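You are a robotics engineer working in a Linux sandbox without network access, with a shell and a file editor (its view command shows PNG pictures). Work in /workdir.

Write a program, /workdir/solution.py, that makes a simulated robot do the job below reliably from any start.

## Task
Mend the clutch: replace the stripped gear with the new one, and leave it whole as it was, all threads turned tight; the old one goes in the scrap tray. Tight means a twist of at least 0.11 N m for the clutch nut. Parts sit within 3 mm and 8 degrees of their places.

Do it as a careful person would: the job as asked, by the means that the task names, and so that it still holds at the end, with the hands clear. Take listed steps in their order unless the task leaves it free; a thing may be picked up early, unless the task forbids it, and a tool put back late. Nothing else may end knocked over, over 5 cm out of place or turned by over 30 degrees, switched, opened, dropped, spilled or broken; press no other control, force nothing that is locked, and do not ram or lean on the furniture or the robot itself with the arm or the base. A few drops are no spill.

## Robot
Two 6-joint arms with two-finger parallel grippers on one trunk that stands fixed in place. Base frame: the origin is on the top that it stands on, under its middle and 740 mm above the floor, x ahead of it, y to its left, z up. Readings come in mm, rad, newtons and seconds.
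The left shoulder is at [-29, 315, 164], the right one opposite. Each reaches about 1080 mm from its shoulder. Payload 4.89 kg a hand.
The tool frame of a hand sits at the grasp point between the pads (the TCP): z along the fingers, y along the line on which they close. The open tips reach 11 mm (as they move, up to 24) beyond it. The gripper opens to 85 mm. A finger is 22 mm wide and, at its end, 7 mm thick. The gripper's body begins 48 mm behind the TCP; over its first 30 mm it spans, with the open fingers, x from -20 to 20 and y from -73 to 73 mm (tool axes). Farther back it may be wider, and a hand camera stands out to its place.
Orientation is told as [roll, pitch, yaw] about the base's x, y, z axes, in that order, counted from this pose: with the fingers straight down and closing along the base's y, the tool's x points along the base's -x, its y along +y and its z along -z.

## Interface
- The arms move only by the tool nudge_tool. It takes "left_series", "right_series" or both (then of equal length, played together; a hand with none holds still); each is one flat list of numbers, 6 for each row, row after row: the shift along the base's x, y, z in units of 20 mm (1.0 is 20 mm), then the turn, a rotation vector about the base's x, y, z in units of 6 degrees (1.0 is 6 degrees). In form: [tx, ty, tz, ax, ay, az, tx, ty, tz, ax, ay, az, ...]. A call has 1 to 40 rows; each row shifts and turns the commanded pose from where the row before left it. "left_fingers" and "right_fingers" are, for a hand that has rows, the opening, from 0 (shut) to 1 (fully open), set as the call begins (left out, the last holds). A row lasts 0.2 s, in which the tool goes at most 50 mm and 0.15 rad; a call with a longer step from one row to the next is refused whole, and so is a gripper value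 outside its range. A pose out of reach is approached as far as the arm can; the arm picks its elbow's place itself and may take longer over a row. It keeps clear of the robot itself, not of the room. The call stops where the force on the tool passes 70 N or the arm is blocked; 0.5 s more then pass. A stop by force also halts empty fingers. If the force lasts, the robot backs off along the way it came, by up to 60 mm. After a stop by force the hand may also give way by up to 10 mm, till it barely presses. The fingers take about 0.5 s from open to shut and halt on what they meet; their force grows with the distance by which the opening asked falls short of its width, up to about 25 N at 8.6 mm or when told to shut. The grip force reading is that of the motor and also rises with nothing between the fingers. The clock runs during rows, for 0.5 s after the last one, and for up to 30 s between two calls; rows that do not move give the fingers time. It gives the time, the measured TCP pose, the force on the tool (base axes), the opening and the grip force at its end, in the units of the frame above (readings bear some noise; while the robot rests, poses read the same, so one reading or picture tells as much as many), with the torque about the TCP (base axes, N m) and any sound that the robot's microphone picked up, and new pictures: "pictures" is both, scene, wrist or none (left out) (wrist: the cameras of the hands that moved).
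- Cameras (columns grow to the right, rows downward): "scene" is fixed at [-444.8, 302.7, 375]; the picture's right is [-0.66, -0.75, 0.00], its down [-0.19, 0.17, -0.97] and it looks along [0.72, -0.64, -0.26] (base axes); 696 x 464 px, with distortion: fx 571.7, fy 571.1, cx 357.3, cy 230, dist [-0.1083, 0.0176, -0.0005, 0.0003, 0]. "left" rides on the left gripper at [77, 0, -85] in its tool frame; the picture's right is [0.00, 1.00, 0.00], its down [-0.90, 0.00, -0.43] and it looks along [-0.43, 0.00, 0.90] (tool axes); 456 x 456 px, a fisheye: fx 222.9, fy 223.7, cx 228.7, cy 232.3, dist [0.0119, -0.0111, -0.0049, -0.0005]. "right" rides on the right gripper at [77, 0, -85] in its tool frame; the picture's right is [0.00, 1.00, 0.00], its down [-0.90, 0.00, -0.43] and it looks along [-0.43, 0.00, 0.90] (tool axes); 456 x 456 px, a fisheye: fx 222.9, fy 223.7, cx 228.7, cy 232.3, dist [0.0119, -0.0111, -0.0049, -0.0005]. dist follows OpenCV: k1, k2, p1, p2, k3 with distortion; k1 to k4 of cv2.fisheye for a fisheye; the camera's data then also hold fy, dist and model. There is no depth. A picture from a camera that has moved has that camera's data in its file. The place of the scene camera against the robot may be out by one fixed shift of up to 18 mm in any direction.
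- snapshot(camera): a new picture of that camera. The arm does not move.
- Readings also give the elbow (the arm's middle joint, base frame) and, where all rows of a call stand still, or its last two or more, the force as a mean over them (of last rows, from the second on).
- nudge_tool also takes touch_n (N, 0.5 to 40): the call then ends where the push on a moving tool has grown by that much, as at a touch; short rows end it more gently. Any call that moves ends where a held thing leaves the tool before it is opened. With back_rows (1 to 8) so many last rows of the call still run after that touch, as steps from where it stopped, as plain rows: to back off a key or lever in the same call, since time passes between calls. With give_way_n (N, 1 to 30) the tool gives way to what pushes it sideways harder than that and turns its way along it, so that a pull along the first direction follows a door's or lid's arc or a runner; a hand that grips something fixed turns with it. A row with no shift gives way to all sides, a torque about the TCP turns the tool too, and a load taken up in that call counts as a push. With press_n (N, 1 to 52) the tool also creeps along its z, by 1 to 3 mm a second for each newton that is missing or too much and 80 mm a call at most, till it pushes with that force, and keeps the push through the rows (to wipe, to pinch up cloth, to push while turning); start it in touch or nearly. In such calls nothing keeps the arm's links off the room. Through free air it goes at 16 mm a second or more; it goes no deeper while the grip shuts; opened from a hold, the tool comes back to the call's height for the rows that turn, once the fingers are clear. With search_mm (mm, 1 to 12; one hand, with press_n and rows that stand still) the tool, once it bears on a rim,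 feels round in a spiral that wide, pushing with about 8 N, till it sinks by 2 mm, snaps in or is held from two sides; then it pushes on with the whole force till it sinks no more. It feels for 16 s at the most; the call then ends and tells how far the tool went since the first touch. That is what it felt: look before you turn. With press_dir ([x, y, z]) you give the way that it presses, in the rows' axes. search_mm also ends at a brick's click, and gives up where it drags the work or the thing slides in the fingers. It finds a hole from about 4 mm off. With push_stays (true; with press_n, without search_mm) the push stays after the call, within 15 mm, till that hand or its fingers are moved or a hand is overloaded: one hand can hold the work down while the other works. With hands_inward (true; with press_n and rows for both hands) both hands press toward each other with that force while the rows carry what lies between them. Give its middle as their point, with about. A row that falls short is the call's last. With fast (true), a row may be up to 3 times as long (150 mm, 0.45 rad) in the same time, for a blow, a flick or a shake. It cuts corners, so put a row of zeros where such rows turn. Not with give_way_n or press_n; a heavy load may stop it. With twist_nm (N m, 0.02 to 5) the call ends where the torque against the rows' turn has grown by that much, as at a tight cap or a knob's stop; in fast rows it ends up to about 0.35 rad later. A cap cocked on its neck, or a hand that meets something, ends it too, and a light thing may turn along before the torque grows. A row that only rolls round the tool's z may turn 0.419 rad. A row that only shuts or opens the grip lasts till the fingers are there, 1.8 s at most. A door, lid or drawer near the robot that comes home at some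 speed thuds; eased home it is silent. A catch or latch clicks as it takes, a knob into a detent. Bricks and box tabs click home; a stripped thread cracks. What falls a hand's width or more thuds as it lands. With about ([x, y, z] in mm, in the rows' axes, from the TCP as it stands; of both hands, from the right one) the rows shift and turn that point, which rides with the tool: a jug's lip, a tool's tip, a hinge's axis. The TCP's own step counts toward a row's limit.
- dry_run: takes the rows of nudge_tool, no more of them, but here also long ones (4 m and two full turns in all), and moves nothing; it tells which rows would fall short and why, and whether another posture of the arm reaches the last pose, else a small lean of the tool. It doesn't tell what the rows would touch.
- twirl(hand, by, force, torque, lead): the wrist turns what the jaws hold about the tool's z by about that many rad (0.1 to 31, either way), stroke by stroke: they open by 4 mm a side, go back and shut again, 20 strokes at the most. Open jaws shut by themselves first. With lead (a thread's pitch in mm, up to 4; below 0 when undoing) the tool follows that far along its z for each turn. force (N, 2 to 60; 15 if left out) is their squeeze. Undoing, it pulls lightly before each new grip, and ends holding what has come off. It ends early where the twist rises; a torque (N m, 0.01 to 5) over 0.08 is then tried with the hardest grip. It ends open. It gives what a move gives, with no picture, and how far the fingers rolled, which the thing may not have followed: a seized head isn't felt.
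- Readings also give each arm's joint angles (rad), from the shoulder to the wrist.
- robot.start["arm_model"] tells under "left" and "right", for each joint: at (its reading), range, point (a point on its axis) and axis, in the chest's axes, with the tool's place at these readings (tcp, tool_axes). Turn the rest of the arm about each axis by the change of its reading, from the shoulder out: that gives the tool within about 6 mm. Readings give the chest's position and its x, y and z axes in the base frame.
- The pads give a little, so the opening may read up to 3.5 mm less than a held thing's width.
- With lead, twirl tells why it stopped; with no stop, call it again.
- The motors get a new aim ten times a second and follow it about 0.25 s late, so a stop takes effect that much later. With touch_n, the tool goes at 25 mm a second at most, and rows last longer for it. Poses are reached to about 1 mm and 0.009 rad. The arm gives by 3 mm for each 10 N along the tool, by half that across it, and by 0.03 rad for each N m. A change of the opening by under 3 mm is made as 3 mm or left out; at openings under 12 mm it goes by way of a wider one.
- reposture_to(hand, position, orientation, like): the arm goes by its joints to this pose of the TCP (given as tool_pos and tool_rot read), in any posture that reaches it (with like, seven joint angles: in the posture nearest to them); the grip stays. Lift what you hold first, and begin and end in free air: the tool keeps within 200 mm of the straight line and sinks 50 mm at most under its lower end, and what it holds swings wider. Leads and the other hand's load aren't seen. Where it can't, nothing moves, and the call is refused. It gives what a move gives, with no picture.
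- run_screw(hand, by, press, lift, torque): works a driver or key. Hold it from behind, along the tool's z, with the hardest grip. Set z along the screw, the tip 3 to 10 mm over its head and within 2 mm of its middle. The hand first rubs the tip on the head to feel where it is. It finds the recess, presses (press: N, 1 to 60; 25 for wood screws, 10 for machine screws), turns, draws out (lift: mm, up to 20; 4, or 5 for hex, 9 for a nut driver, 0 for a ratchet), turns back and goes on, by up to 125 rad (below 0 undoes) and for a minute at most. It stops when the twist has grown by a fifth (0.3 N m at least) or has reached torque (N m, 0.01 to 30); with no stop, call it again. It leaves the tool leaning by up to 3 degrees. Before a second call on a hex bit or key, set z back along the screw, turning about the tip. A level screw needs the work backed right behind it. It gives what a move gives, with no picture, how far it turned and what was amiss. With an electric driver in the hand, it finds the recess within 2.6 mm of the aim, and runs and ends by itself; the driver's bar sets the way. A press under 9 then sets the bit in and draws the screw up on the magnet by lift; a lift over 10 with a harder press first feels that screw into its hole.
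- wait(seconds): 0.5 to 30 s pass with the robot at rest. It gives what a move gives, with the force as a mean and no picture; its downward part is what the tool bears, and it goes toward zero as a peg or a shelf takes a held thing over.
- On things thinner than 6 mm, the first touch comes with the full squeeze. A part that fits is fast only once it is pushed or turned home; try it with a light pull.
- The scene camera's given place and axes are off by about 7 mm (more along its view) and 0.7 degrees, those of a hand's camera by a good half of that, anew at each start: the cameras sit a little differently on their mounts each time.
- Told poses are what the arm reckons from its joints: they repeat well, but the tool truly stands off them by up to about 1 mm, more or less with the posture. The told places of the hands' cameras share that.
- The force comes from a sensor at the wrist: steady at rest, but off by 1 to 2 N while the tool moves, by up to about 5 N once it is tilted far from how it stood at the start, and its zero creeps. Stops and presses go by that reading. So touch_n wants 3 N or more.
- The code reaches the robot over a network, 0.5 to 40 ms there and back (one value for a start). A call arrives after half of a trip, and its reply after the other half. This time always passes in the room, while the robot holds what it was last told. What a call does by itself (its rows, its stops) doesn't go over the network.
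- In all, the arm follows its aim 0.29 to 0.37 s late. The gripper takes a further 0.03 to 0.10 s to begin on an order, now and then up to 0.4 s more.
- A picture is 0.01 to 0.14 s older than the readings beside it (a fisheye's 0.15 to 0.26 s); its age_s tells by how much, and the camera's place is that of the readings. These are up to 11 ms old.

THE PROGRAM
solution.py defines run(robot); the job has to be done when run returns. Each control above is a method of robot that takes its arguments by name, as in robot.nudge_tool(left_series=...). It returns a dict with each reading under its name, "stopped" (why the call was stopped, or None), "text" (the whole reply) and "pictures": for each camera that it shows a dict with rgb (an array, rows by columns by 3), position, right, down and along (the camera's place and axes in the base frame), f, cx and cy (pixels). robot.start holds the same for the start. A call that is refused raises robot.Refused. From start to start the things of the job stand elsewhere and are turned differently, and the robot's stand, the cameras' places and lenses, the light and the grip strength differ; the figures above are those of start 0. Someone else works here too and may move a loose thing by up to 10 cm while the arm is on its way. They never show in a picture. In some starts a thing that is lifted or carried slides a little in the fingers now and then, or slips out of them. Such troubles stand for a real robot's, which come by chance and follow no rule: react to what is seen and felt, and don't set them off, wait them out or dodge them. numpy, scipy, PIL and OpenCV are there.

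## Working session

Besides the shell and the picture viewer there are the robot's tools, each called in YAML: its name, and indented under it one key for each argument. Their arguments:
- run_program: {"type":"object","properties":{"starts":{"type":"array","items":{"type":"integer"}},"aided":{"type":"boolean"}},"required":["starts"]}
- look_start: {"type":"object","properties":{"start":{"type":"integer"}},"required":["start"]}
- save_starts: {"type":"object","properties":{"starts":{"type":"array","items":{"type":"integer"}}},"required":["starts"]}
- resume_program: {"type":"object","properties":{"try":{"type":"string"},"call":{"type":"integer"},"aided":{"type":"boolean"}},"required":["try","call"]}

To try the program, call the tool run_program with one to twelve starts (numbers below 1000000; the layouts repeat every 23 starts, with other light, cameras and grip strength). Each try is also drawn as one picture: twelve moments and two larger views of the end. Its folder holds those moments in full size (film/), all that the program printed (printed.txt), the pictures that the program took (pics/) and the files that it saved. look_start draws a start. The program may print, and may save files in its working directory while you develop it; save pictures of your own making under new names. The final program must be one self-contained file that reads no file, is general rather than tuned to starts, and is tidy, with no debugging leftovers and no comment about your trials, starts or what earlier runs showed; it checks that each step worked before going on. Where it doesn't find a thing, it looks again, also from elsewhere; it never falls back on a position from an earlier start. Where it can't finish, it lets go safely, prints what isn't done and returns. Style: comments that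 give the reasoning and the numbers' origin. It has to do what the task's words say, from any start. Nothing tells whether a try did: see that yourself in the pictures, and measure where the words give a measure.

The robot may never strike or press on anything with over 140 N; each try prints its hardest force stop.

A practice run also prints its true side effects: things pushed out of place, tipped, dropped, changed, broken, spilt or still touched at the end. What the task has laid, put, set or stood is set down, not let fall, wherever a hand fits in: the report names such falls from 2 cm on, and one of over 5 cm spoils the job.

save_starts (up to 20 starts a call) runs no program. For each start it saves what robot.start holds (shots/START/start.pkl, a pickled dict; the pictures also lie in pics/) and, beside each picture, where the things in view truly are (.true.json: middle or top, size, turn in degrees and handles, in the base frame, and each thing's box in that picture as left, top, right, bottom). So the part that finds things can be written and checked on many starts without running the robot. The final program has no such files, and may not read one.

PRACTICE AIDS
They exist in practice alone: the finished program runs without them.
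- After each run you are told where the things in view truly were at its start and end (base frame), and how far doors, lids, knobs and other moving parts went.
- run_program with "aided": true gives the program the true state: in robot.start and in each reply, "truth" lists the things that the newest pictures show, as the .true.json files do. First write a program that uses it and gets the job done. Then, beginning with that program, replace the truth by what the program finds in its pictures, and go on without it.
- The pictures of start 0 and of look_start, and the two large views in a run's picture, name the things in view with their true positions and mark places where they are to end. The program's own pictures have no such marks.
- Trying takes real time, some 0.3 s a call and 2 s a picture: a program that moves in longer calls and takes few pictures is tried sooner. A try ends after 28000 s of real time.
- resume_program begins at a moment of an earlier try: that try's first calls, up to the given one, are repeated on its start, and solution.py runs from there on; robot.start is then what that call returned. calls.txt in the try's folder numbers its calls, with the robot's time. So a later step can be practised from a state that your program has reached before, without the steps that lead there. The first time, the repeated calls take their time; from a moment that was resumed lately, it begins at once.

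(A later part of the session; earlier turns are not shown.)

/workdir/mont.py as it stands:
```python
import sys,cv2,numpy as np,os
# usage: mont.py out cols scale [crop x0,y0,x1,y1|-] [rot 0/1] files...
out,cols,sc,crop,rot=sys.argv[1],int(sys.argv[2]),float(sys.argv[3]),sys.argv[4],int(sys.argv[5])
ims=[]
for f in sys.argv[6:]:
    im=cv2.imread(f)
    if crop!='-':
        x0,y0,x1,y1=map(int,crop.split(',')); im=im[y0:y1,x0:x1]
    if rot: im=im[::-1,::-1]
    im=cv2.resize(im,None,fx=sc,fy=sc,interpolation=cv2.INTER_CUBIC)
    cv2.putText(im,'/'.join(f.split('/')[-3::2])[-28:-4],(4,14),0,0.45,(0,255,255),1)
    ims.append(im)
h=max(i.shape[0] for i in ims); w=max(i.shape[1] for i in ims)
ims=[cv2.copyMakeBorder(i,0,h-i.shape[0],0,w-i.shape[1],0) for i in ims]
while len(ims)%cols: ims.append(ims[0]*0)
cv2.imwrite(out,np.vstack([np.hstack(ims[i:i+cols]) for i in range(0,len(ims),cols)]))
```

View /workdir/v/s1.png

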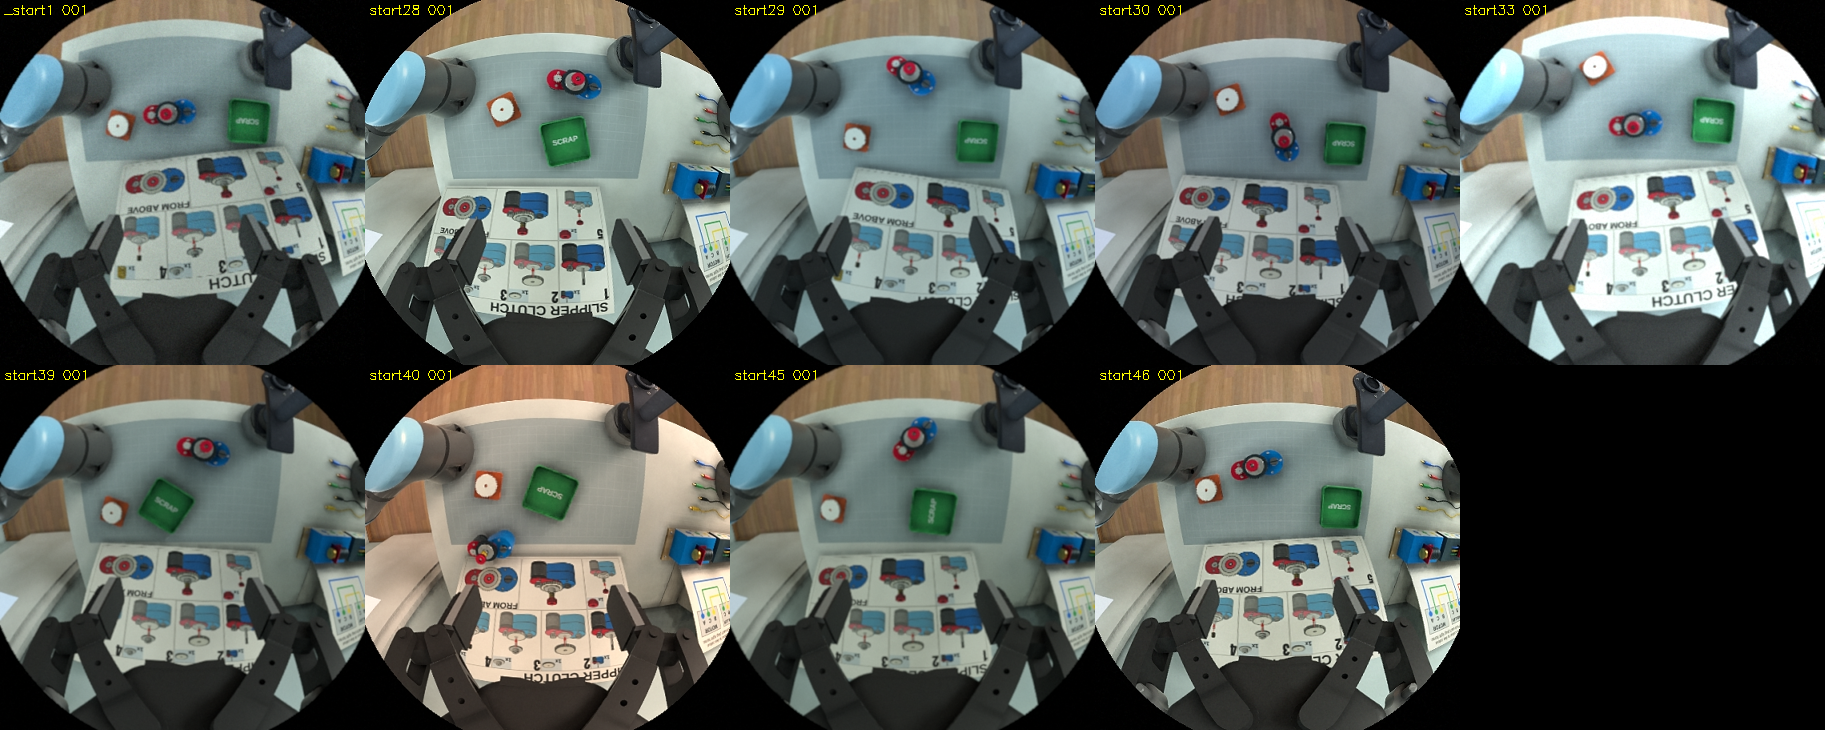

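View /workdir/v/s2.png

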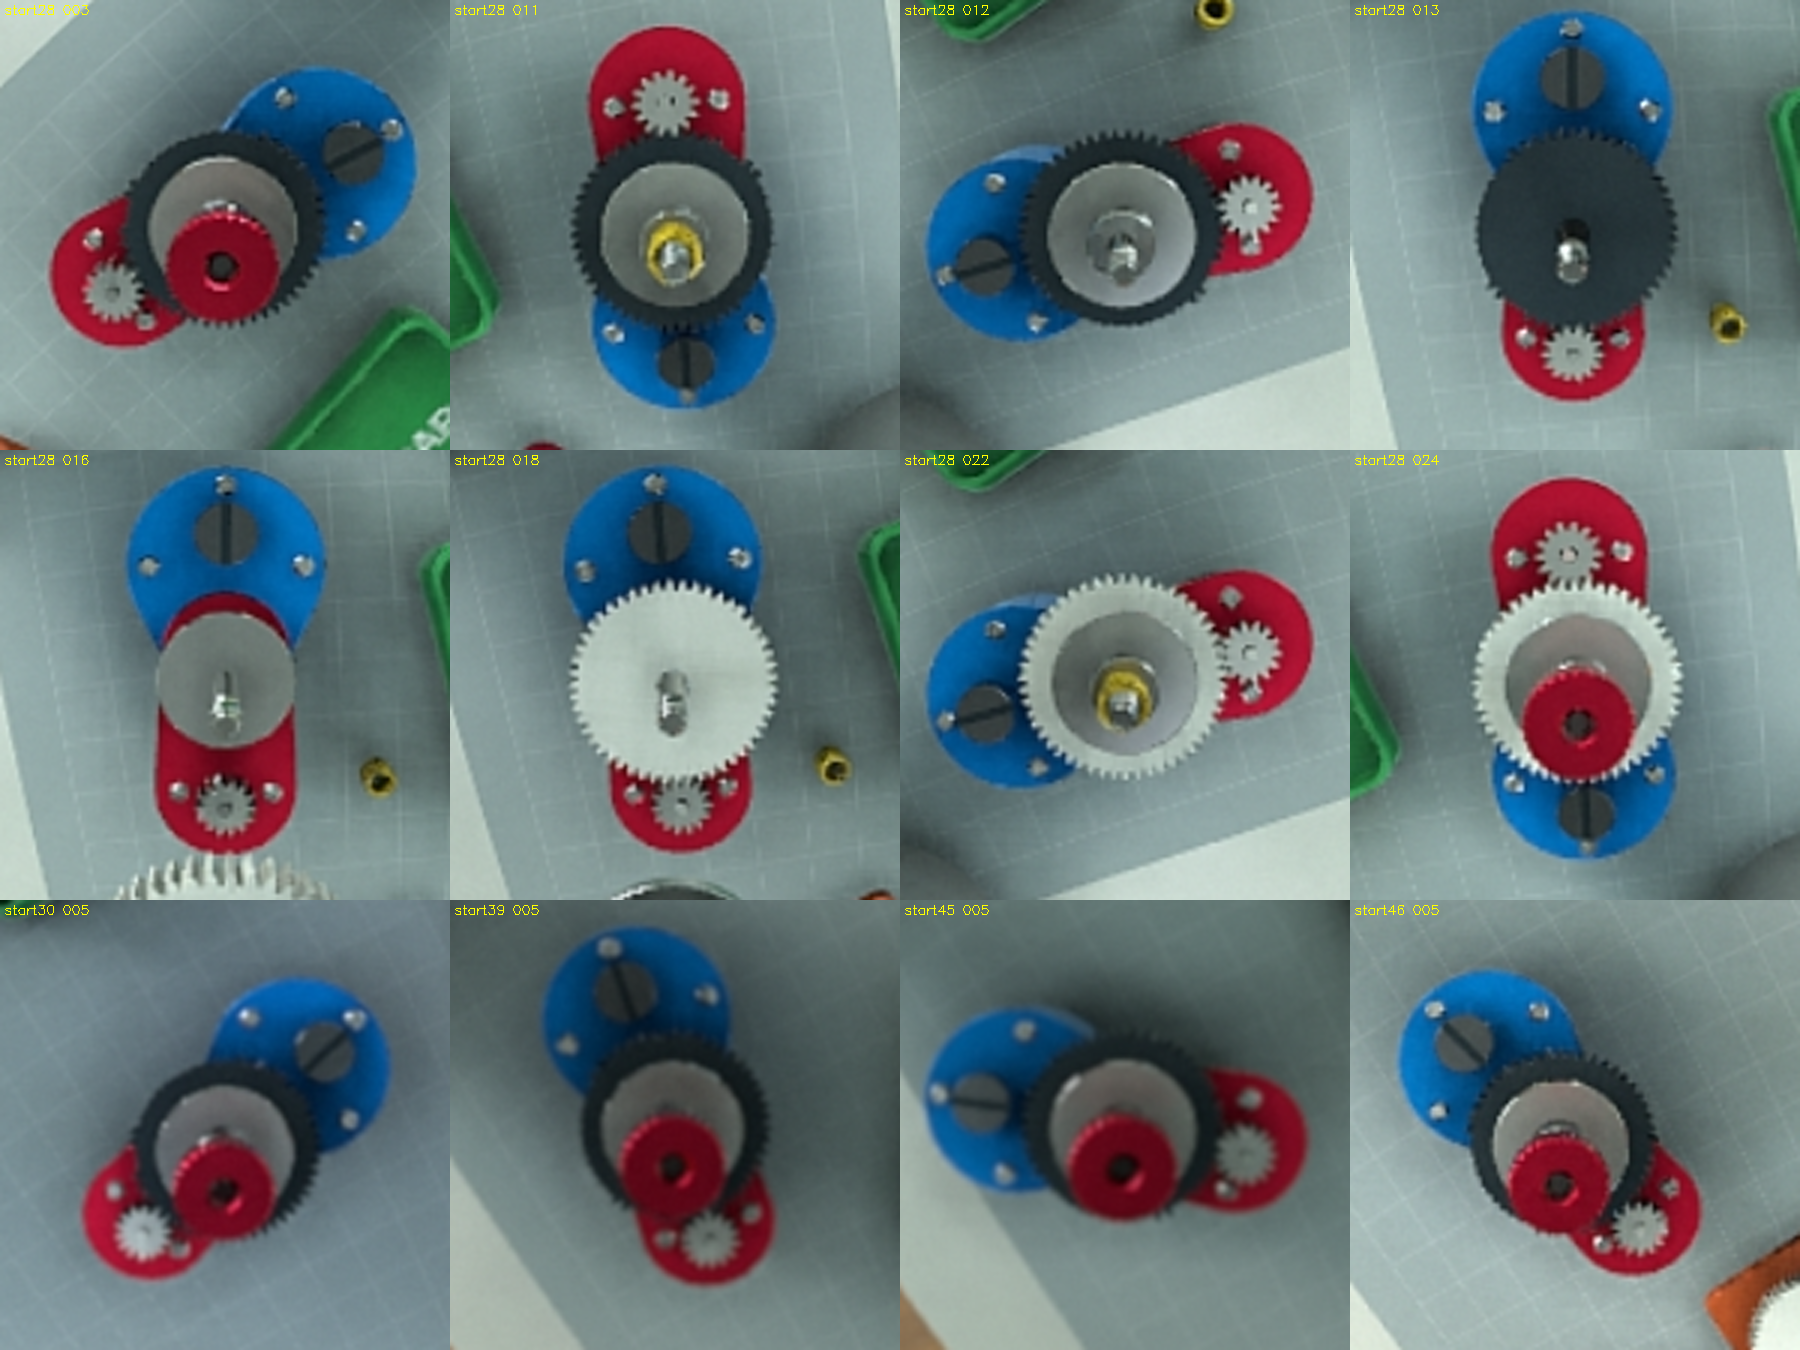

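```bash
cd /workdir && cat > data.py <<'E'
import pickle,glob,numpy as np
def views(pat='runs/02[01]_*'):
    for d in sorted(glob.glob(pat)):
        for f in sorted(glob.glob(d+'/view*.pkl')):
            v=pickle.load(open(f,'rb')); v['f']=f; v['run']=d; yield v
E
python - <<'E'
from data import *
import cv2
def crop(v,c,half=36,sc=3):
    p=v['pic'];R=np.array([p['right'],p['down'],p['along']])
    q=R@(np.array(c)-p['position'])
    K=np.array([[p['f'],0,p['cx']],[0,p['fy'],p['cy']],[0,0,1]])
    u=cv2.fisheye.projectPoints(q.reshape(1,1,3),np.zeros(3),np.zeros(3),K,p['dist'])[0].ravel()
    im=cv2.getRectSubPix(p['rgb'],(2*half,2*half),tuple(u))
    return cv2.resize(im[:,:,::-1],None,fx=sc,fy=sc,interpolation=cv2.INTER_CUBIC)
rows={k:[] for k in range(7)}
for v in views():
    T=v['truth']
    for i,n in enumerate(['pressure plate','clutch spring','clutch nut']):
        if n not in T: continue
        c=np.array(T[n]['centre']); d=np.linalg.norm(c[:2]-v['p'][:2])
        if v['who']=='take_from_table' and d<8: rows[i].append(crop(v,c))
        if v['held'] and d<8 and c[2]>110: rows[i+3].append(crop(v,c))
    if v['who']=='survey' and v['held']: rows[6].append(crop(v,T['pressure plate']['centre']))
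n=8
cv2.imwrite('v/s1.png',np.vstack([np.hstack((r+[r[0]*0]*n)[:n]) for r in rows.values()]))
E
```

```text
(no output)
```

View /workdir/v/s1.png

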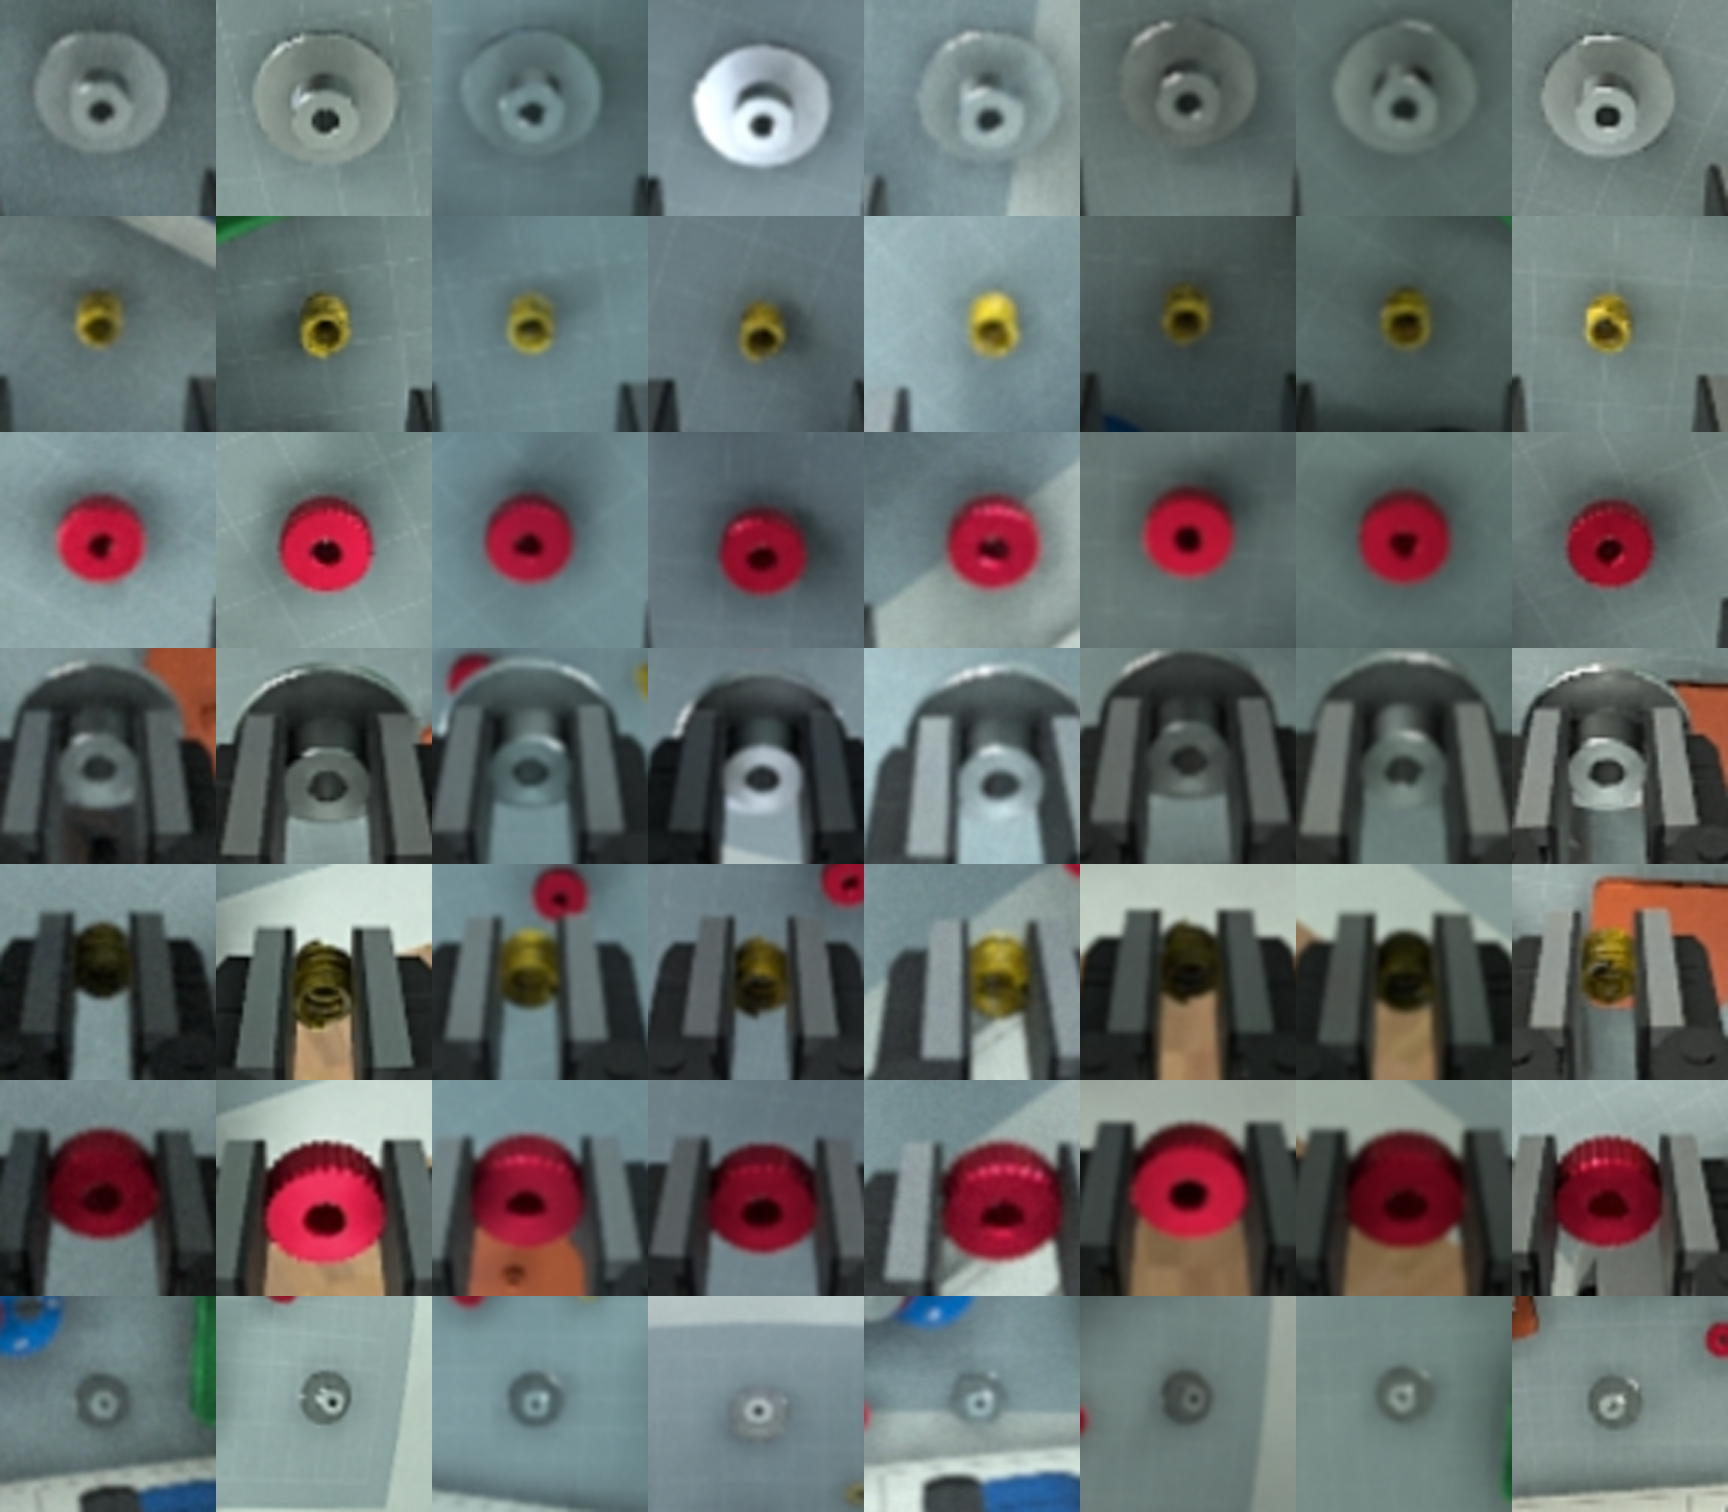

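```bash
cd /workdir && grep -h "held" runs/02[01]_*/printed.txt | awk '{print}' | head -40; grep -n -B3 -A3 "MOVED clutch nut" runs/021_start40/log.txt | cut -c1-260 | tail -60
```

```text
   held new gear [ 0.9  0.  21. ] true [ 1.1 -0.4 21.2] 0
   held pressure plate [-0.1  0.  30. ] true [ 0.7 -0.1 30. ] 0
   held clutch spring [ 0.4  0.  26.2] true [-0.2 -0.5 26.3] 1
   held clutch nut [-0.1  0.  26.2] true [-0.1 -0.8 25.8] 1
   held new gear [ 0.6  0.  20.6] true [ 0.7 -0.3 20.2] 1
   held pressure plate [ 0.   0.  28.8] true [-0.3 -0.1 28.6] 0
   held clutch spring [ 0.2  0.  26.4] true [ 0.8  0.2 26.2] 1
   held clutch nut [ 0.2  0.  26.1] true [-0.2  0.2 25.7] 3
   held new gear [ 0.4  0.  20.7] true [ 0.1  0.5 20.2] 1
   held pressure plate [-0.6  0.  28.9] true [-0.5  0.  28.7] 1
   held clutch spring [ 0.4  0.  26.6] true [-0.2 -0.  26.1] 1
   held clutch nut [ 0.  0. 26.] true [ 0.6  0.2 26. ] 0
   held new gear [ 0.4  0.  22.7] true [-0.  -0.9 22.4] 0
   held pressure plate [ 0.   0.  28.9] true [-0.6 -0.5 29.4] 0
   held clutch spring [-0.8  0.  25.9] true [-1.   0.3 25.7] 0
   held clutch nut [-0.1  0.  26. ] true [-0.1 -0.2 26.1] 0
   held new gear [-0.  0. 21.] true [ 0.3  0.6 21.1] 1
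   held new gear [-0.  0. 21.] true [ 0.4  0.8 20.5] 1
   held pressure plate [ 0.2  0.  29.3] true [ 0.2  0.7 29.1] 1
   held clutch spring [ 0.5  0.  26.2] true [-0.4  1.1 26. ] 0
   held clutch nut [-0.2  0.  26.3] true [ 0.   0.5 26.5] 1
   held new gear [-0.5  0.  21.1] true [-0.7 -0.5 21.4] 0
   held pressure plate [-0.   0.  29.3] true [ 0.2  0.1 28.9] 0
   held clutch spring [ 0.8  0.  25.9] true [ 1.1  0.1 25.9] 1
   held clutch nut [-0.2  0.  26.2] true [ 0.1  0.2 25.8] 2
   held new gear [-0.7  0.  21.1] true [-0.9 -0.4 20.8] 0
   held pressure plate [ 0.1  0.  28.9] true [-0.1  0.4 29.2] 0
   held clutch spring [ 0.1  0.  26.3] true [ 0.3  0.2 26.6] 1
   held clutch nut [-0.5  0.  26.3] true [ 0.1  0.1 26.2] 1
   held new gear [ 0.4  0.  23. ] true [ 0.4 -0.1 23.1] 0
   held pressure plate [-0.5  0.  29.3] true [ 0.1  0.6 29.2] 0
   held clutch spring [-0.2  0.  26.6] true [-1.3 -0.1 26.9] 1
   held clutch nut [ 0.5  0.  26. ] true [ 0.6  0.4 26.4] 2
74-148.1 fingers<close_on<take_from_shaft<take 3 0  pos [290.7, -313.8, 124.4] aim [290.2, -314.0, 124.0, 80.0, 0.0] F [0.1, -0.3, 0.5] Tz 0.0 w 21.5 39.7 
75-149.6 go<rise<take<transfer 4 None  pos [290.5, -313.9, 139.3] aim [290.2, -314.0, 139.0, 80.0, 0.0] F [0.3, -0.5, -0.1] Tz -0.01 w 21.5 39.6 
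76-152.6 go<set_down<lay_aside<transfer 11 None  pos [300.6, -199.9, 52.2] aim [300.1, -199.8, 51.9, 65.0, 0.0] F [0.5, -0.3, 0.0] Tz 0.0 w 21.1 22.0 
77:      MOVED clutch nut [290.0, -315.0, 119.0] -> [300.0, -201.0, 34.0] rel [1.1, 0.2, 20.3] -> [1.2, -0.0, 18.2] tilt 0 0 yaw 128.0 110.0
78-154.4 go<feel_down<set_down<lay_aside 6 None {'touch_n': 3.0} pos [300.6, -199.9, 34.1] aim [300.1, -199.8, 33.9, 65.0, 0.0] F [0.5, 0.1, -0.1] Tz 0.01 w 20.0 31.3 
79:      MOVED clutch nut [300.0, -201.0, 34.0] -> [300.0, -201.0, 53.0] rel [1.2, -0.0, 18.2] -> [1.3, 0.2, -18.9] tilt 0 2 yaw 110.0 110.0
80-157.8 go<feel_down<set_down<lay_aside 14 None {'touch_n': 3.0} pos [300.6, -199.8, 22.6] aim [300.6, -199.8, 22.6, 65.2, 0.2] F [0.3, -0.2, 2.1] Tz 0.01 w 20.0 31.6 
81-161.1 go<rise<recover<transfer 13 None  pos [300.3, -199.7, 152.1] aim [300.6, -199.8, 152.0, 65.2, 0.2] F [0.1, -0.2, -0.4] Tz 0.0 w 20.0 31.3 
82-162.9 go<set_down<lay_aside<recover 5 None  pos [299.8, -200.2, 52.0] aim [300.1, -199.8, 51.9, 65.0, 0.0] F [0.2, -0.4, 0.3] Tz 0.0 w 20.0 31.2 
```

```bash
cd /workdir && python - <<'E'
import pickle,numpy as np
s=pickle.load(open('shots/0/start.pkl','rb'))
m=s['arm_model']['left']
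for k,v in m.items(): print(k,np.round(v,2).tolist() if not isinstance(v,str) else v)
print([k for k in s])
import json
for i in range(23):
    T={}
    for c in('left','right','scene'):
        for t in json.load(open(f'shots/{i}/pics/000_{c}.true.json'))['things']:
            if 'centre' in t: T[t['name']]=t
    L=T['leaflet'];u=T['drive unit'];g=T['new gear'];tr=T['scrap tray']
    n=np.array([np.cos(np.radians(L['yaw']+90)),np.sin(np.radians(L['yaw']+90))]); al=np.array([-n[1],n[0]])
    d=lambda t:(int(-(np.array(t['centre'][:2])-L['centre'][:2])@n-96),int((np.array(t['centre'][:2])-L['centre'][:2])@al))
    print(i,'leaf',L['centre'][:2],L['yaw'],'unit',u['centre'][:2],u['yaw'],d(u),'gear',g['centre'][:2],d(g),'tray',tr['centre'][:2],d(tr))
E
```

```text
at [0.7, 0.12, 0.0, 1.45, 1.57, 1.57, 0.7]
range [[-2.97, 2.97], [-1.66, 1.95], [0.0, 0.0], [0.03, 2.86], [-1.15, 4.76], [-2.97, 2.97], [-3.05, 3.05]]
point [[60.0, 420.0, 0.0], [-29.1, 314.6, 0.0], [-29.1, 314.6, 0.0], [93.3, 382.7, 422.1], [392.7, 129.6, 421.8], [310.7, 32.6, 421.8], [387.0, -31.9, 321.8]]
axis [[0.0, 0.0, -1.0], [0.65, 0.76, 0.0], [0.0, 0.0, 0.0], [0.65, 0.76, 0.0], [-0.65, -0.76, 0.0], [0.76, -0.65, -0.0], [0.0, 0.0, 1.0]]Traceback (most recent call last):
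  File "<stdin>", line 4, in <module>
    return _wrapfunc(a, 'round', decimals=decimals, out=out)
    return _wrapit(obj, method, *args, **kwds)
    result = getattr(arr, method)(*args, **kwds)
numpy._core._exceptions._UFuncOutputCastingError: Cannot cast ufunc 'multiply' output from dtype('float64') to dtype('bool') with casting rule 'same_kind'
```

```bash
cd /workdir && awk '{print}' runs/021_start30/log.txt | grep -v MOVED | python -c "
import sys,re
for l in sys.stdin:
    m=re.search(r'pos \[(.*?)\] aim \[(.*?)\] F \[(.*?)\]',l)
    p=[float(x) for x in m.group(1).split(',')]
    if p[0]>195 and p[2]<100: print(l[:190].strip())
" | head -50
```

```text
153.2 go<set_down<lay_aside<transfer 10 None  pos [230.4, -250.5, 50.9] aim [229.9, -250.6, 51.1, 80.0, 0.0] F [-0.4, 0.3, 0.0] Tz 0.02 w 21.1 40.7
155.2 go<feel_down<set_down<lay_aside 7 None {'touch_n': 3.0} pos [230.4, -250.5, 32.5] aim [229.9, -250.6, 33.1, 80.0, 0.0] F [-0.1, -0.3, 0.4] Tz 0.04 w 21.1 41.3
157.7 go<feel_down<set_down<lay_aside 14 None {'touch_n': 3.0} pos [230.4, -250.3, 25.9] aim [230.4, -250.3, 25.9, 79.9, -0.1] F [-0.3, -0.2, 0.6] Tz 0.03 w 21.1 41.0 ['stopped in row 10 (le
159.2 fingers<set_down<lay_aside<transfer 3 31.5  pos [230.4, -250.3, 25.8] aim [230.4, -250.3, 25.9, 79.9, -0.1] F [-0.3, 0.0, 0.2] Tz 0.03 w 31.4 0.0
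160.6 go<set_down<lay_aside<transfer 4 None  pos [230.4, -250.4, 70.6] aim [230.4, -250.3, 70.9, 79.9, -0.1] F [-0.1, -0.6, -0.2] Tz 0.0 w 31.4 0.0
228.9 go<set_down<scrap<transfer 16 None  pos [199.2, -24.9, 51.0] aim [199.6, -25.0, 50.8, 5.0, 0.0] F [0.3, -0.2, 0.2] Tz 0.02 w 48.0 36.8
230.9 go<feel_down<set_down<scrap 7 None {'touch_n': 3.0} pos [199.2, -25.2, 32.8] aim [199.6, -25.0, 32.8, 5.0, 0.0] F [0.6, 0.5, 0.9] Tz 0.03 w 48.0 37.0
233.7 go<feel_down<set_down<scrap 14 None {'touch_n': 3.0} pos [199.3, -25.3, 26.2] aim [199.3, -25.3, 26.2, 5.1, 0.3] F [0.9, -0.1, 0.7] Tz 0.02 w 48.0 36.8 ['stopped in row 11 (left hand):
234.9 fingers<set_down<scrap<transfer 3 56.0  pos [199.3, -25.3, 26.2] aim [199.3, -25.3, 26.2, 5.1, 0.3] F [0.8, 0.1, 0.2] Tz 0.03 w 56.0 0.1
236.4 go<set_down<scrap<transfer 4 None  pos [199.1, -25.1, 70.4] aim [199.3, -25.3, 71.2, 5.1, 0.3] F [0.6, -0.3, 0.0] Tz 0.02 w 56.0 0.1
252.8 go<set_down<lay_aside<mount 16 None  pos [240.2, -327.8, 45.9] aim [239.8, -327.4, 46.8, -85.0, -8.0] F [1.0, 0.1, -0.6] Tz 0.01 w 48.3 40.8
254.8 go<feel_down<set_down<lay_aside 7 None {'touch_n': 3.0} pos [240.3, -327.8, 28.3] aim [239.8, -327.4, 28.8, -85.0, -8.0] F [1.0, 0.8, -0.1] Tz -0.01 w 48.3 40.9
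256.9 go<feel_down<set_down<lay_aside 14 None {'touch_n': 3.0} pos [240.3, -327.7, 23.6] aim [240.3, -327.7, 23.6, -84.9, -8.2] F [0.7, 0.5, 0.5] Tz 0.01 w 48.3 40.7 ['stopped in row 8 (left
258.3 fingers<set_down<lay_aside<mount 3 59.0  pos [240.3, -327.7, 23.6] aim [240.3, -327.7, 23.6, -84.9, -8.2] F [0.6, 0.7, 0.3] Tz 0.01 w 59.5 0.0
259.5 go<set_down<lay_aside<mount 3 None  pos [240.0, -327.5, 68.4] aim [240.3, -327.7, 68.6, -84.9, -8.2] F [1.0, -0.2, -1.2] Tz -0.01 w 59.5 0.1
264.0 go<take_from_table<take<transfer 5 73  pos [239.7, -330.0, 67.7] aim [240.0, -330.0, 67.5, -85.0, 0.0] F [0.8, -0.1, 0.0] Tz 0.01 w 73.6 0.2
264.8 picture<view<take_from_table<take 1 None  pos [239.7, -330.0, 68.0] aim [240.0, -330.0, 67.5, -85.0, 0.0] F [0.8, 0.0, 0.2] Tz 0.01 w 73.6 0.0
265.7 go<take_from_table<take<transfer 1 63  pos [239.8, -330.3, 47.1] aim [240.0, -330.0, 47.5, -85.0, 0.0] F [0.1, 0.0, 0.8] Tz 0.02 w 63.7 0.0
267.7 go<feel_down<close_on<take_from_table 7 None {'touch_n': 3.0} pos [239.8, -330.2, 22.8] aim [240.0, -330.0, 22.5, -85.0, 0.0] F [0.6, -0.9, 0.3] Tz 0.01 w 63.7 0.0
269.1 fingers<close_on<take_from_table<take 3 0  pos [239.9, -330.3, 22.7] aim [240.0, -330.0, 22.5, -85.0, 0.0] F [0.4, -0.6, 0.7] Tz 0.0 w 48.3 41.1
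270.6 go<rise<take<transfer 4 None  pos [239.9, -330.1, 37.0] aim [240.0, -330.0, 37.5, -85.0, 0.0] F [0.9, 0.3, -0.6] Tz 0.0 w 48.3 41.0
354.6 go<take_from_table<take<transfer 6 45.5  pos [230.4, -249.6, 71.7] aim [230.0, -250.0, 71.5, -85.0, 0.0] F [0.7, 0.6, -0.2] Tz 0.03 w 46.1 0.1
355.4 picture<view<take_from_table<take 1 None  pos [230.6, -249.7, 71.4] aim [230.0, -250.0, 71.5, -85.0, 0.0] F [0.7, 0.4, -0.4] Tz 0.04 w 46.1 0.0
356.2 go<take_from_table<take<transfer 1 35.5  pos [230.2, -250.0, 50.8] aim [230.0, -250.0, 51.5, -85.0, 0.0] F [0.9, 0.7, -0.1] Tz 0.01 w 35.8 0.0
358.2 go<feel_down<close_on<take_from_table 7 None {'touch_n': 3.0} pos [230.4, -249.9, 25.8] aim [230.0, -250.0, 26.5, -85.0, 0.0] F [0.5, 0.4, 0.7] Tz 0.01 w 35.8 0.0
359.7 fingers<close_on<take_from_table<take 3 0  pos [230.4, -249.9, 26.0] aim [230.0, -250.0, 26.5, -85.0, 0.0] F [0.2, 0.0, 1.4] Tz 0.02 w 22.1 40.6
361.1 go<rise<take<transfer 4 None  pos [230.2, -249.7, 41.4] aim [230.0, -250.0, 41.5, -85.0, 0.0] F [0.9, -0.1, -0.3] Tz 0.02 w 22.1 40.8
```

```bash
cd /workdir && python - <<'E'
import pickle,numpy as np
s=pickle.load(open('shots/0/start.pkl','rb'))
m=s['arm_model']['left']
print({k:v for k,v in m.items() if k not in('at','range','point','axis')})
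print([k for k in s])
import json
for i in range(23):
    T={}
    for c in('left','right','scene'):
        for t in json.load(open(f'shots/{i}/pics/000_{c}.true.json'))['things']:
            if 'centre' in t: T[t['name']]=t
    L=T['leaflet'];u=T['drive unit'];g=T['new gear'];tr=T['scrap tray']
    n=np.array([np.cos(np.radians(L['yaw']+90)),np.sin(np.radians(L['yaw']+90))]); al=np.array([-n[1],n[0]])
    d=lambda t:(int(-(np.array(t['centre'][:2])-L['centre'][:2])@n-96),int((np.array(t['centre'][:2])-L['centre'][:2])@al))
    print(i,'leaf',L['centre'][:2],L['yaw'],'unit',u['centre'][:2],u['yaw'],d(u),'gear',g['centre'][:2],d(g),'tray',tr['centre'][:2],d(tr))
from data import *
for v in views('runs/021_start30'):
    print(v['f'][-7:-4],v['t'],v['truth'].get('leaflet',{}).get('centre'),v['truth'].get('leaflet',{}).get('yaw'),end=' | ')
E
```

```text
{'slides': [False, False, False, False, False, False, False], 'tcp': [387.0, -32.0, 179.7], 'tool_axes': [[-1.0, -0.0002, 0.0005], [-0.0002, 1.0, -0.0002], [-0.0005, -0.0002, -1.0]]}
['stopped', 'text', 'time_s', 'left_tool_pos', 'left_tool_rot', 'left_wrist_force', 'left_ft_torque', 'left_grip_width', 'left_grasp_force', 'left_joint angles', 'left_elbow', 'right_tool_pos', 'right_tool_rot', 'right_wrist_force', 'right_ft_torque', 'right_grip_width', 'right_grasp_force', 'right_joint angles', 'right_elbow', 'chest position', 'chest axes', 'pictures', 'arm_model']
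0 leaf [382.0, -156.0] -87.0 unit [109.0, -219.0] -76.0 (179, -48) gear [155.0, -342.0] (140, -173) tray [200.0, -25.0] (78, 140)
1 leaf [329.0, -108.0] -82.0 unit [136.0, -205.0] -86.0 (108, -69) gear [161.0, -327.0] (100, -193) tray [150.0, -25.0] (69, 107)
2 leaf [377.0, -142.0] -89.0 unit [127.0, -161.0] -94.0 (154, -14) gear [163.0, -313.0] (120, -167) tray [200.0, -25.0] (78, 120)Traceback (most recent call last):
  File "<stdin>", line 12, in <module>
KeyError: 'scrap tray'
```

```bash
cd /workdir && python - <<'E'
import pickle,numpy as np,json
for i in range(23):
    T={}
    for c in('left','right','scene'):
        for t in json.load(open(f'shots/{i}/pics/000_{c}.true.json'))['things']:
            if 'centre' in t: T[t['name']]=t
    L=T['leaflet']
    n=np.array([np.cos(np.radians(L['yaw']+90)),np.sin(np.radians(L['yaw']+90))]); al=np.array([-n[1],n[0]])
    d=lambda t:(int(-(np.array(t['centre'][:2])-L['centre'][:2])@n-96),int((np.array(t['centre'][:2])-L['centre'][:2])@al))
    print(i,'leaf',L['centre'][:2],L['yaw'],*[(k[:5],T[k]['centre'][:2],T[k]['yaw'],d(T[k])) for k in ('drive unit','new gear','scrap tray') if k in T])
from data import *
for v in views('runs/021_start30'):
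    print(v['f'][-7:-4],v['t'],v['truth'].get('leaflet',{}).get('centre'),v['truth'].get('leaflet',{}).get('yaw'),end=' | ')
E
```

```text
0 leaf [382.0, -156.0] -87.0 ('drive', [109.0, -219.0], -76.0, (179, -48)) ('new g', [155.0, -342.0], -84.0, (140, -173)) ('scrap', [200.0, -25.0], -90.0, (78, 140))
1 leaf [329.0, -108.0] -82.0 ('drive', [136.0, -205.0], -86.0, (108, -69)) ('new g', [161.0, -327.0], -110.0, (100, -193)) ('scrap', [150.0, -25.0], -90.0, (69, 107))
2 leaf [377.0, -142.0] -89.0 ('drive', [127.0, -161.0], -94.0, (154, -14)) ('new g', [163.0, -313.0], -127.0, (120, -167)) ('scrap', [200.0, -25.0], -90.0, (78, 120))
3 leaf [376.0, -154.0] -89.0 ('drive', [201.0, -177.0], -53.0, (79, -19)) ('new g', [150.0, -312.0], -90.0, (132, -154))
4 leaf [419.0, -182.0] -91.0 ('drive', [252.0, -166.0], -66.0, (71, 13)) ('new g', [229.0, -344.0], -69.0, (91, -165))
5 leaf [416.0, -260.0] -90.0 ('drive', [80.0, -130.0], -100.0, (240, 130)) ('new g', [131.0, -280.0], -69.0, (189, -20)) ('scrap', [205.0, -142.0], 103.0, (115, 118))
6 leaf [395.0, -129.0] -99.0 ('drive', [58.0, -182.0], -126.0, (228, -105)) ('new g', [192.0, -312.0], -103.0, (75, -212)) ('scrap', [200.0, -25.0], -90.0, (112, 72))
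7 leaf [387.0, -241.0] -96.0 ('drive', [184.0, -173.0], -165.0, (112, 46)) ('new g', [98.0, -297.0], -75.0, (185, -85)) ('scrap', [200.0, -25.0], -90.0, (112, 195))
8 leaf [379.0, -240.0] -90.0 ('drive', [5.0, -154.0], -70.0, (278, 86)) ('new g', [30.0, -270.0], -101.0, (253, -30)) ('scrap', [205.0, -205.0], -158.0, (78, 35))
9 leaf [352.0, -238.0] -86.0 ('drive', [138.0, -167.0], -27.0, (112, 85)) ('new g', [150.0, -300.0], -74.0, (109, -47)) ('scrap', [150.0, -25.0], -90.0, (90, 226))
10 leaf [375.0, -140.0] -84.0 ('drive', [162.0, -200.0], -85.0, (122, -37)) ('new g', [34.0, -288.0], -60.0, (258, -111)) ('scrap', [150.0, -25.0], -90.0, (115, 137))
11 leaf [405.0, -135.0] -92.0 ('drive', [213.0, -169.0], -135.0, (94, -40)) ('new g', [162.0, -318.0], -122.0, (140, -191)) ('scrap', [200.0, -25.0], -90.0, (112, 102))
12 leaf [429.0, -190.0] -90.0 ('drive', [60.0, -130.0], -74.0, (273, 60)) ('new g', [253.0, -245.0], -124.0, (80, -55)) ('scrap', [238.0, -102.0], 98.0, (95, 88))
13 leaf [393.0, -149.0] -93.0 ('drive', [216.0, -163.0], -64.0, (80, -23)) ('new g', [232.0, -366.0], -82.0, (53, -225)) ('scrap', [200.0, -25.0], -90.0, (103, 113))
14 leaf [431.0, -164.0] -90.0 ('drive', [266.0, -194.0], -116.0, (69, -30)) ('new g', [173.0, -331.0], -101.0, (162, -167)) ('scrap', [200.0, -25.0], -90.0, (135, 139))
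15 leaf [430.0, -186.0] -90.0 ('drive', [266.0, -177.0], -74.0, (68, 9)) ('new g', [255.0, -300.0], -86.0, (79, -114))
16 leaf [407.0, -196.0] -93.0 ('drive', [83.0, -141.0], -101.0, (230, 37)) ('new g', [216.0, -352.0], -113.0, (86, -165)) ('scrap', [205.0, -220.0], 57.0, (104, -34))
17 leaf [429.0, -190.0] -90.0 ('drive', [289.0, -310.0], -88.0, (44, -120)) ('new g', [151.0, -313.0], -100.0, (182, -123))
18 leaf [398.0, -162.0] -89.0 ('drive', [103.0, -195.0], -42.0, (199, -27)) ('new g', [146.0, -307.0], -83.0, (158, -140)) ('scrap', [200.0, -25.0], -90.0, (99, 140))
19 leaf [406.0, -81.0] -85.0 ('drive', [71.0, -187.0], -77.0, (246, -76)) ('new g', [198.0, -332.0], -64.0, (133, -231)) ('scrap', [200.0, -25.0], -90.0, (104, 73))
20 leaf [429.0, -190.0] -90.0 ('drive', [262.0, -116.0], -120.0, (71, 74)) ('new g', [199.0, -336.0], -127.0, (134, -146))
21 leaf [420.0, -178.0] -92.0 ('drive', [243.0, -163.0], -65.0, (81, 8)) ('new g', [257.0, -293.0], -64.0, (62, -120))
22 leaf [425.0, -229.0] -88.0 ('drive', [62.0, -178.0], -40.0, (264, 63)) ('new g', [208.0, -378.0], -107.0, (126, -141)) ('scrap', [219.0, -136.0], 174.0, (106, 100))
001 13.5 [393.0, -245.0, 133.0] -94.0 | 002 17.2 [393.0, -245.0, 133.0] -94.0 | 003 21.9 [393.0, -245.0, 133.0] -94.0 | 004 25.9 [393.0, -245.0, 133.0] -94.0 | 005 27.8 [393.0, -245.0, 133.0] -94.0 | 006 32.5 [393.0, -245.0, 133.0] -94.0 | 007 34.4 [393.0, -245.0, 133.0] -94.0 | 008 36.3 [393.0, -245.0, 133.0] -94.0 | 009 50.8 [393.0, -245.0, 133.0] -94.0 | 010 144.7 [393.0, -245.0, 133.0] -94.0 | 011 163.2 [393.0, -245.0, 133.0] -94.0 | 012 185.3 [393.0, -245.0, 133.0] -94.0 | 013 209.1 [393.0, -245.0, 133.0] -94.0 | 014 224.9 [393.0, -245.0, 133.0] -94.0 | 015 242.2 [393.0, -245.0, 133.0] -94.0 | 016 264.8 [393.0, -245.0, 133.0] -94.0 | 017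 276.4 [393.0, -245.0, 133.0] -94.0 | 018 297.6 [393.0, -245.0, 133.0] -94.0 | 019 306.7 [393.0, -245.0, 133.0] -94.0 | 020 328.4 [393.0, -245.0, 133.0] -94.0 | 021 338.2 [393.0, -245.0, 133.0] -94.0 | 022 355.4 [393.0, -245.0, 133.0] -94.0 | 023 364.4 [393.0, -245.0, 133.0] -94.0 | 024 380.5 [393.0, -245.0, 133.0] -94.0 | 025 481.4 [393.0, -245.0, 133.0] -94.0 | 026 503.6 [393.0, -245.0, 133.0] -94.0 | 
```

```bash
cd /workdir && head -8 runs/021_start30/calls.txt | cut -c1-300; head -3 runs/021_start30/log.txt | cut -c1-200; python - <<'E'
import pickle,numpy as np
for i in range(26):
    s=pickle.load(open(f'shots/{i}/start.pkl','rb'))
    print(i,s['left_tool_pos'],np.round(s['left_tool_rot'],2),s['right_tool_pos'],np.round(s['right_tool_rot'],2),s['left_joint angles'][0],s['left_joint angles'][-1], s['left_grip_width'])
E
ls runs/021_start30/film
```

```text
1 8.8 s nudge_tool
2 10.0 s nudge_tool
3 10.0 s dry_run
4 12.7 s nudge_tool
5 13.5 s nudge_tool
6 13.5 s dry_run
7 16.3 s nudge_tool
8 17.2 s nudge_tool
12.7 go<survey<do<run 10 None  pos [199.6, -181.1, 330.0] aim [200.0, -180.0, 330.0, 0.0, 0.0] F [1.1, -0.2, 0.0] Tz 0.01 w 85.1 0.0 
13.5 picture<view<survey<do 1 None  pos [199.9, -181.0, 330.1] aim [200.0, -180.0, 330.0, 0.0, 0.0] F [0.9, -0.2, 0.0] Tz 0.01 w 85.1 0.0 
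16.3 go<look_at_unit<calibrate<do 11 None  pos [202.0, -139.4, 220.9] aim [202.1, -138.9, 220.0, 60.0, 0.0] F [1.0, -0.5, 0.4] Tz 0.01 w 85.1 0.0 
0 [387.0, -31.7, 343.5] [0. 0. 0.] [464.4, -570.1, 282.3] [-0. -0.  0.] 0.702 0.702 85.3
1 [385.4, -52.0, 343.7] [0. 0. 0.] [300.5, -772.9, 269.6] [-0. -0.  0.] 0.731 0.733 85.1
2 [388.8, -8.3, 343.1] [0. 0. 0.] [426.5, -556.0, 268.5] [ 0. -0.  0.] 0.665 0.667 85.1
3 [386.7, -32.9, 303.4] [0. 0. 0.] [420.6, -617.2, 272.6] [ 0. -0.  0.] 0.703 0.703 85.3
4 [388.7, -5.3, 358.0] [0. 0. 0.] [425.4, -501.6, 352.9] [-0. -0.  0.] 0.661 0.663 85.1
5 [384.4, -52.0, 350.1] [ 0.  0. -0.] [419.8, -548.4, 295.5] [0. 0. 0.] 0.733 0.731 85.3
6 [387.4, -27.2, 366.6] [0. 0. 0.] [484.9, -580.3, 272.9] [-0.  0.  0.] 0.695 0.696 85.3
7 [387.8, -21.8, 333.6] [0. 0. 0.] [402.6, -553.5, 334.2] [-0. -0.  0.] 0.688 0.688 85.0
8 [384.6, -53.1, 290.9] [0. 0. 0.] [419.8, -485.7, 300.7] [0. 0. 0.] 0.735 0.735 85.2
9 [381.6, -71.6, 344.6] [0. 0. 0.] [386.7, -406.1, 276.7] [0. 0. 0.] 0.761 0.761 85.3
10 [386.1, -42.9, 300.5] [0. 0. 0.] [388.5, -572.0, 269.9] [0. 0. 0.] 0.717 0.719 85.2
11 [386.9, -35.4, 352.7] [0. 0. 0.] [413.3, -591.4, 323.9] [-0. -0. -0.] 0.707 0.707 85.2
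12 [388.2, -2.9, 358.9] [0. 0. 0.] [387.0, -405.9, 289.1] [0. 0. 0.] 0.658 0.658 85.2
13 [385.3, -48.7, 327.4] [0. 0. 0.] [444.6, -460.8, 274.6] [0. 0. 0.] 0.728 0.728 85.1
14 [388.2, -6.3, 263.2] [0. 0. 0.] [437.6, -478.6, 356.5] [ 0.  0. -0.] 0.663 0.663 85.1
15 [466.4, -88.1, 291.3] [0. 0. 0.] [399.2, -546.0, 362.3] [0. 0. 0.] 0.689 0.689 85.2
16 [465.5, -91.4, 323.6] [0. 0. 0.] [435.7, -505.5, 338.0] [-0.  0.  0.] 0.693 0.695 85.3
17 [466.7, -88.1, 345.0] [ 0. -0.  0.] [407.5, -489.6, 313.0] [-0. -0.  0.] 0.689 0.689 85.2
18 [382.4, -64.2, 336.5] [ 0. -0. -0.] [424.4, -535.3, 294.1] [-0. -0.  0.] 0.752 0.75 85.2
19 [384.0, -59.8, 353.1] [0. 0. 0.] [386.2, -406.8, 286.6] [0. 0. 0.] 0.744 0.745 85.2
20 [388.4, -21.6, 348.8] [0. 0. 0.] [359.9, -430.4, 296.6] [0. 0. 0.] 0.686 0.686 85.1
21 [388.2, 0.0, 356.0] [0. 0. 0.] [440.4, -647.3, 342.2] [ 0. -0.  0.] 0.653 0.653 85.3
22 [387.8, -20.4, 275.8] [ 0. -0.  0.] [448.3, -596.0, 277.0] [0. 0. 0.] 0.684 0.684 85.1
23 [474.6, -10.4, 332.4] [0. 0. 0.] [312.6, -784.6, 263.2] [0. 0. 0.] 0.578 0.581 85.3
24 [386.6, -38.7, 360.9] [0. 0. 0.] [366.2, -425.2, 328.0] [0. 0. 0.] 0.712 0.71 85.2
25 [468.0, -78.8, 362.7] [0. 0. 0.] [372.4, -481.8, 368.8] [-0.  0.  0.] 0.675 0.677 85.2
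00_0s.png
01_27s.png
02_50s.png
03_79s.png
04_101s.png
05_133s.png
06_168s.png
07_210s.png
08_262s.png
09_345s.png
10_428s.png
11_504s.png
```

```bash
cd /workdir && cat runs/021_start30/pics/000_right.json; ls runs/021_start30/pics | head -12; python mont.py v/s1.png 3 1 - 0 runs/021_start30/pics/000_right.png runs/021_start30/pics/000_left.png runs/021_start30/film/00_0s.png; python -c "
import json;print(json.load(open('runs/021_start30/pics/000_left.json')))"
```

```text
{"position": [304.8, -410.4, 350.3], "right": [-0.0016, 1.0, 0.0009], "down": [0.902, 0.001, 0.4319], "along": [0.4319, 0.0015, -0.902], "f": 222.9, "cx": 228.7, "cy": 232.3, "fy": 223.7, "dist": [0.0119, -0.0111, -0.0049, -0.0005], "model": "fisheye", "age_s": 0.221}000_left.json
000_left.png
000_right.json
000_right.png
000_scene.json
000_scene.png
006_left.json
006_left.png
010_left.json
010_left.png
013_left.json
013_left.png
{'position': [397.6, -11.0, 410.7], 'right': [-0.0014, 1.0, -0.0002], 'down': [0.9018, 0.0013, 0.4322], 'along': [0.4322, 0.0005, -0.9018], 'f': 222.9, 'cx': 228.7, 'cy': 232.3, 'fy': 223.7, 'dist': [0.0119, -0.0111, -0.0049, -0.0005], 'model': 'fisheye', 'age_s': 0.252}
```

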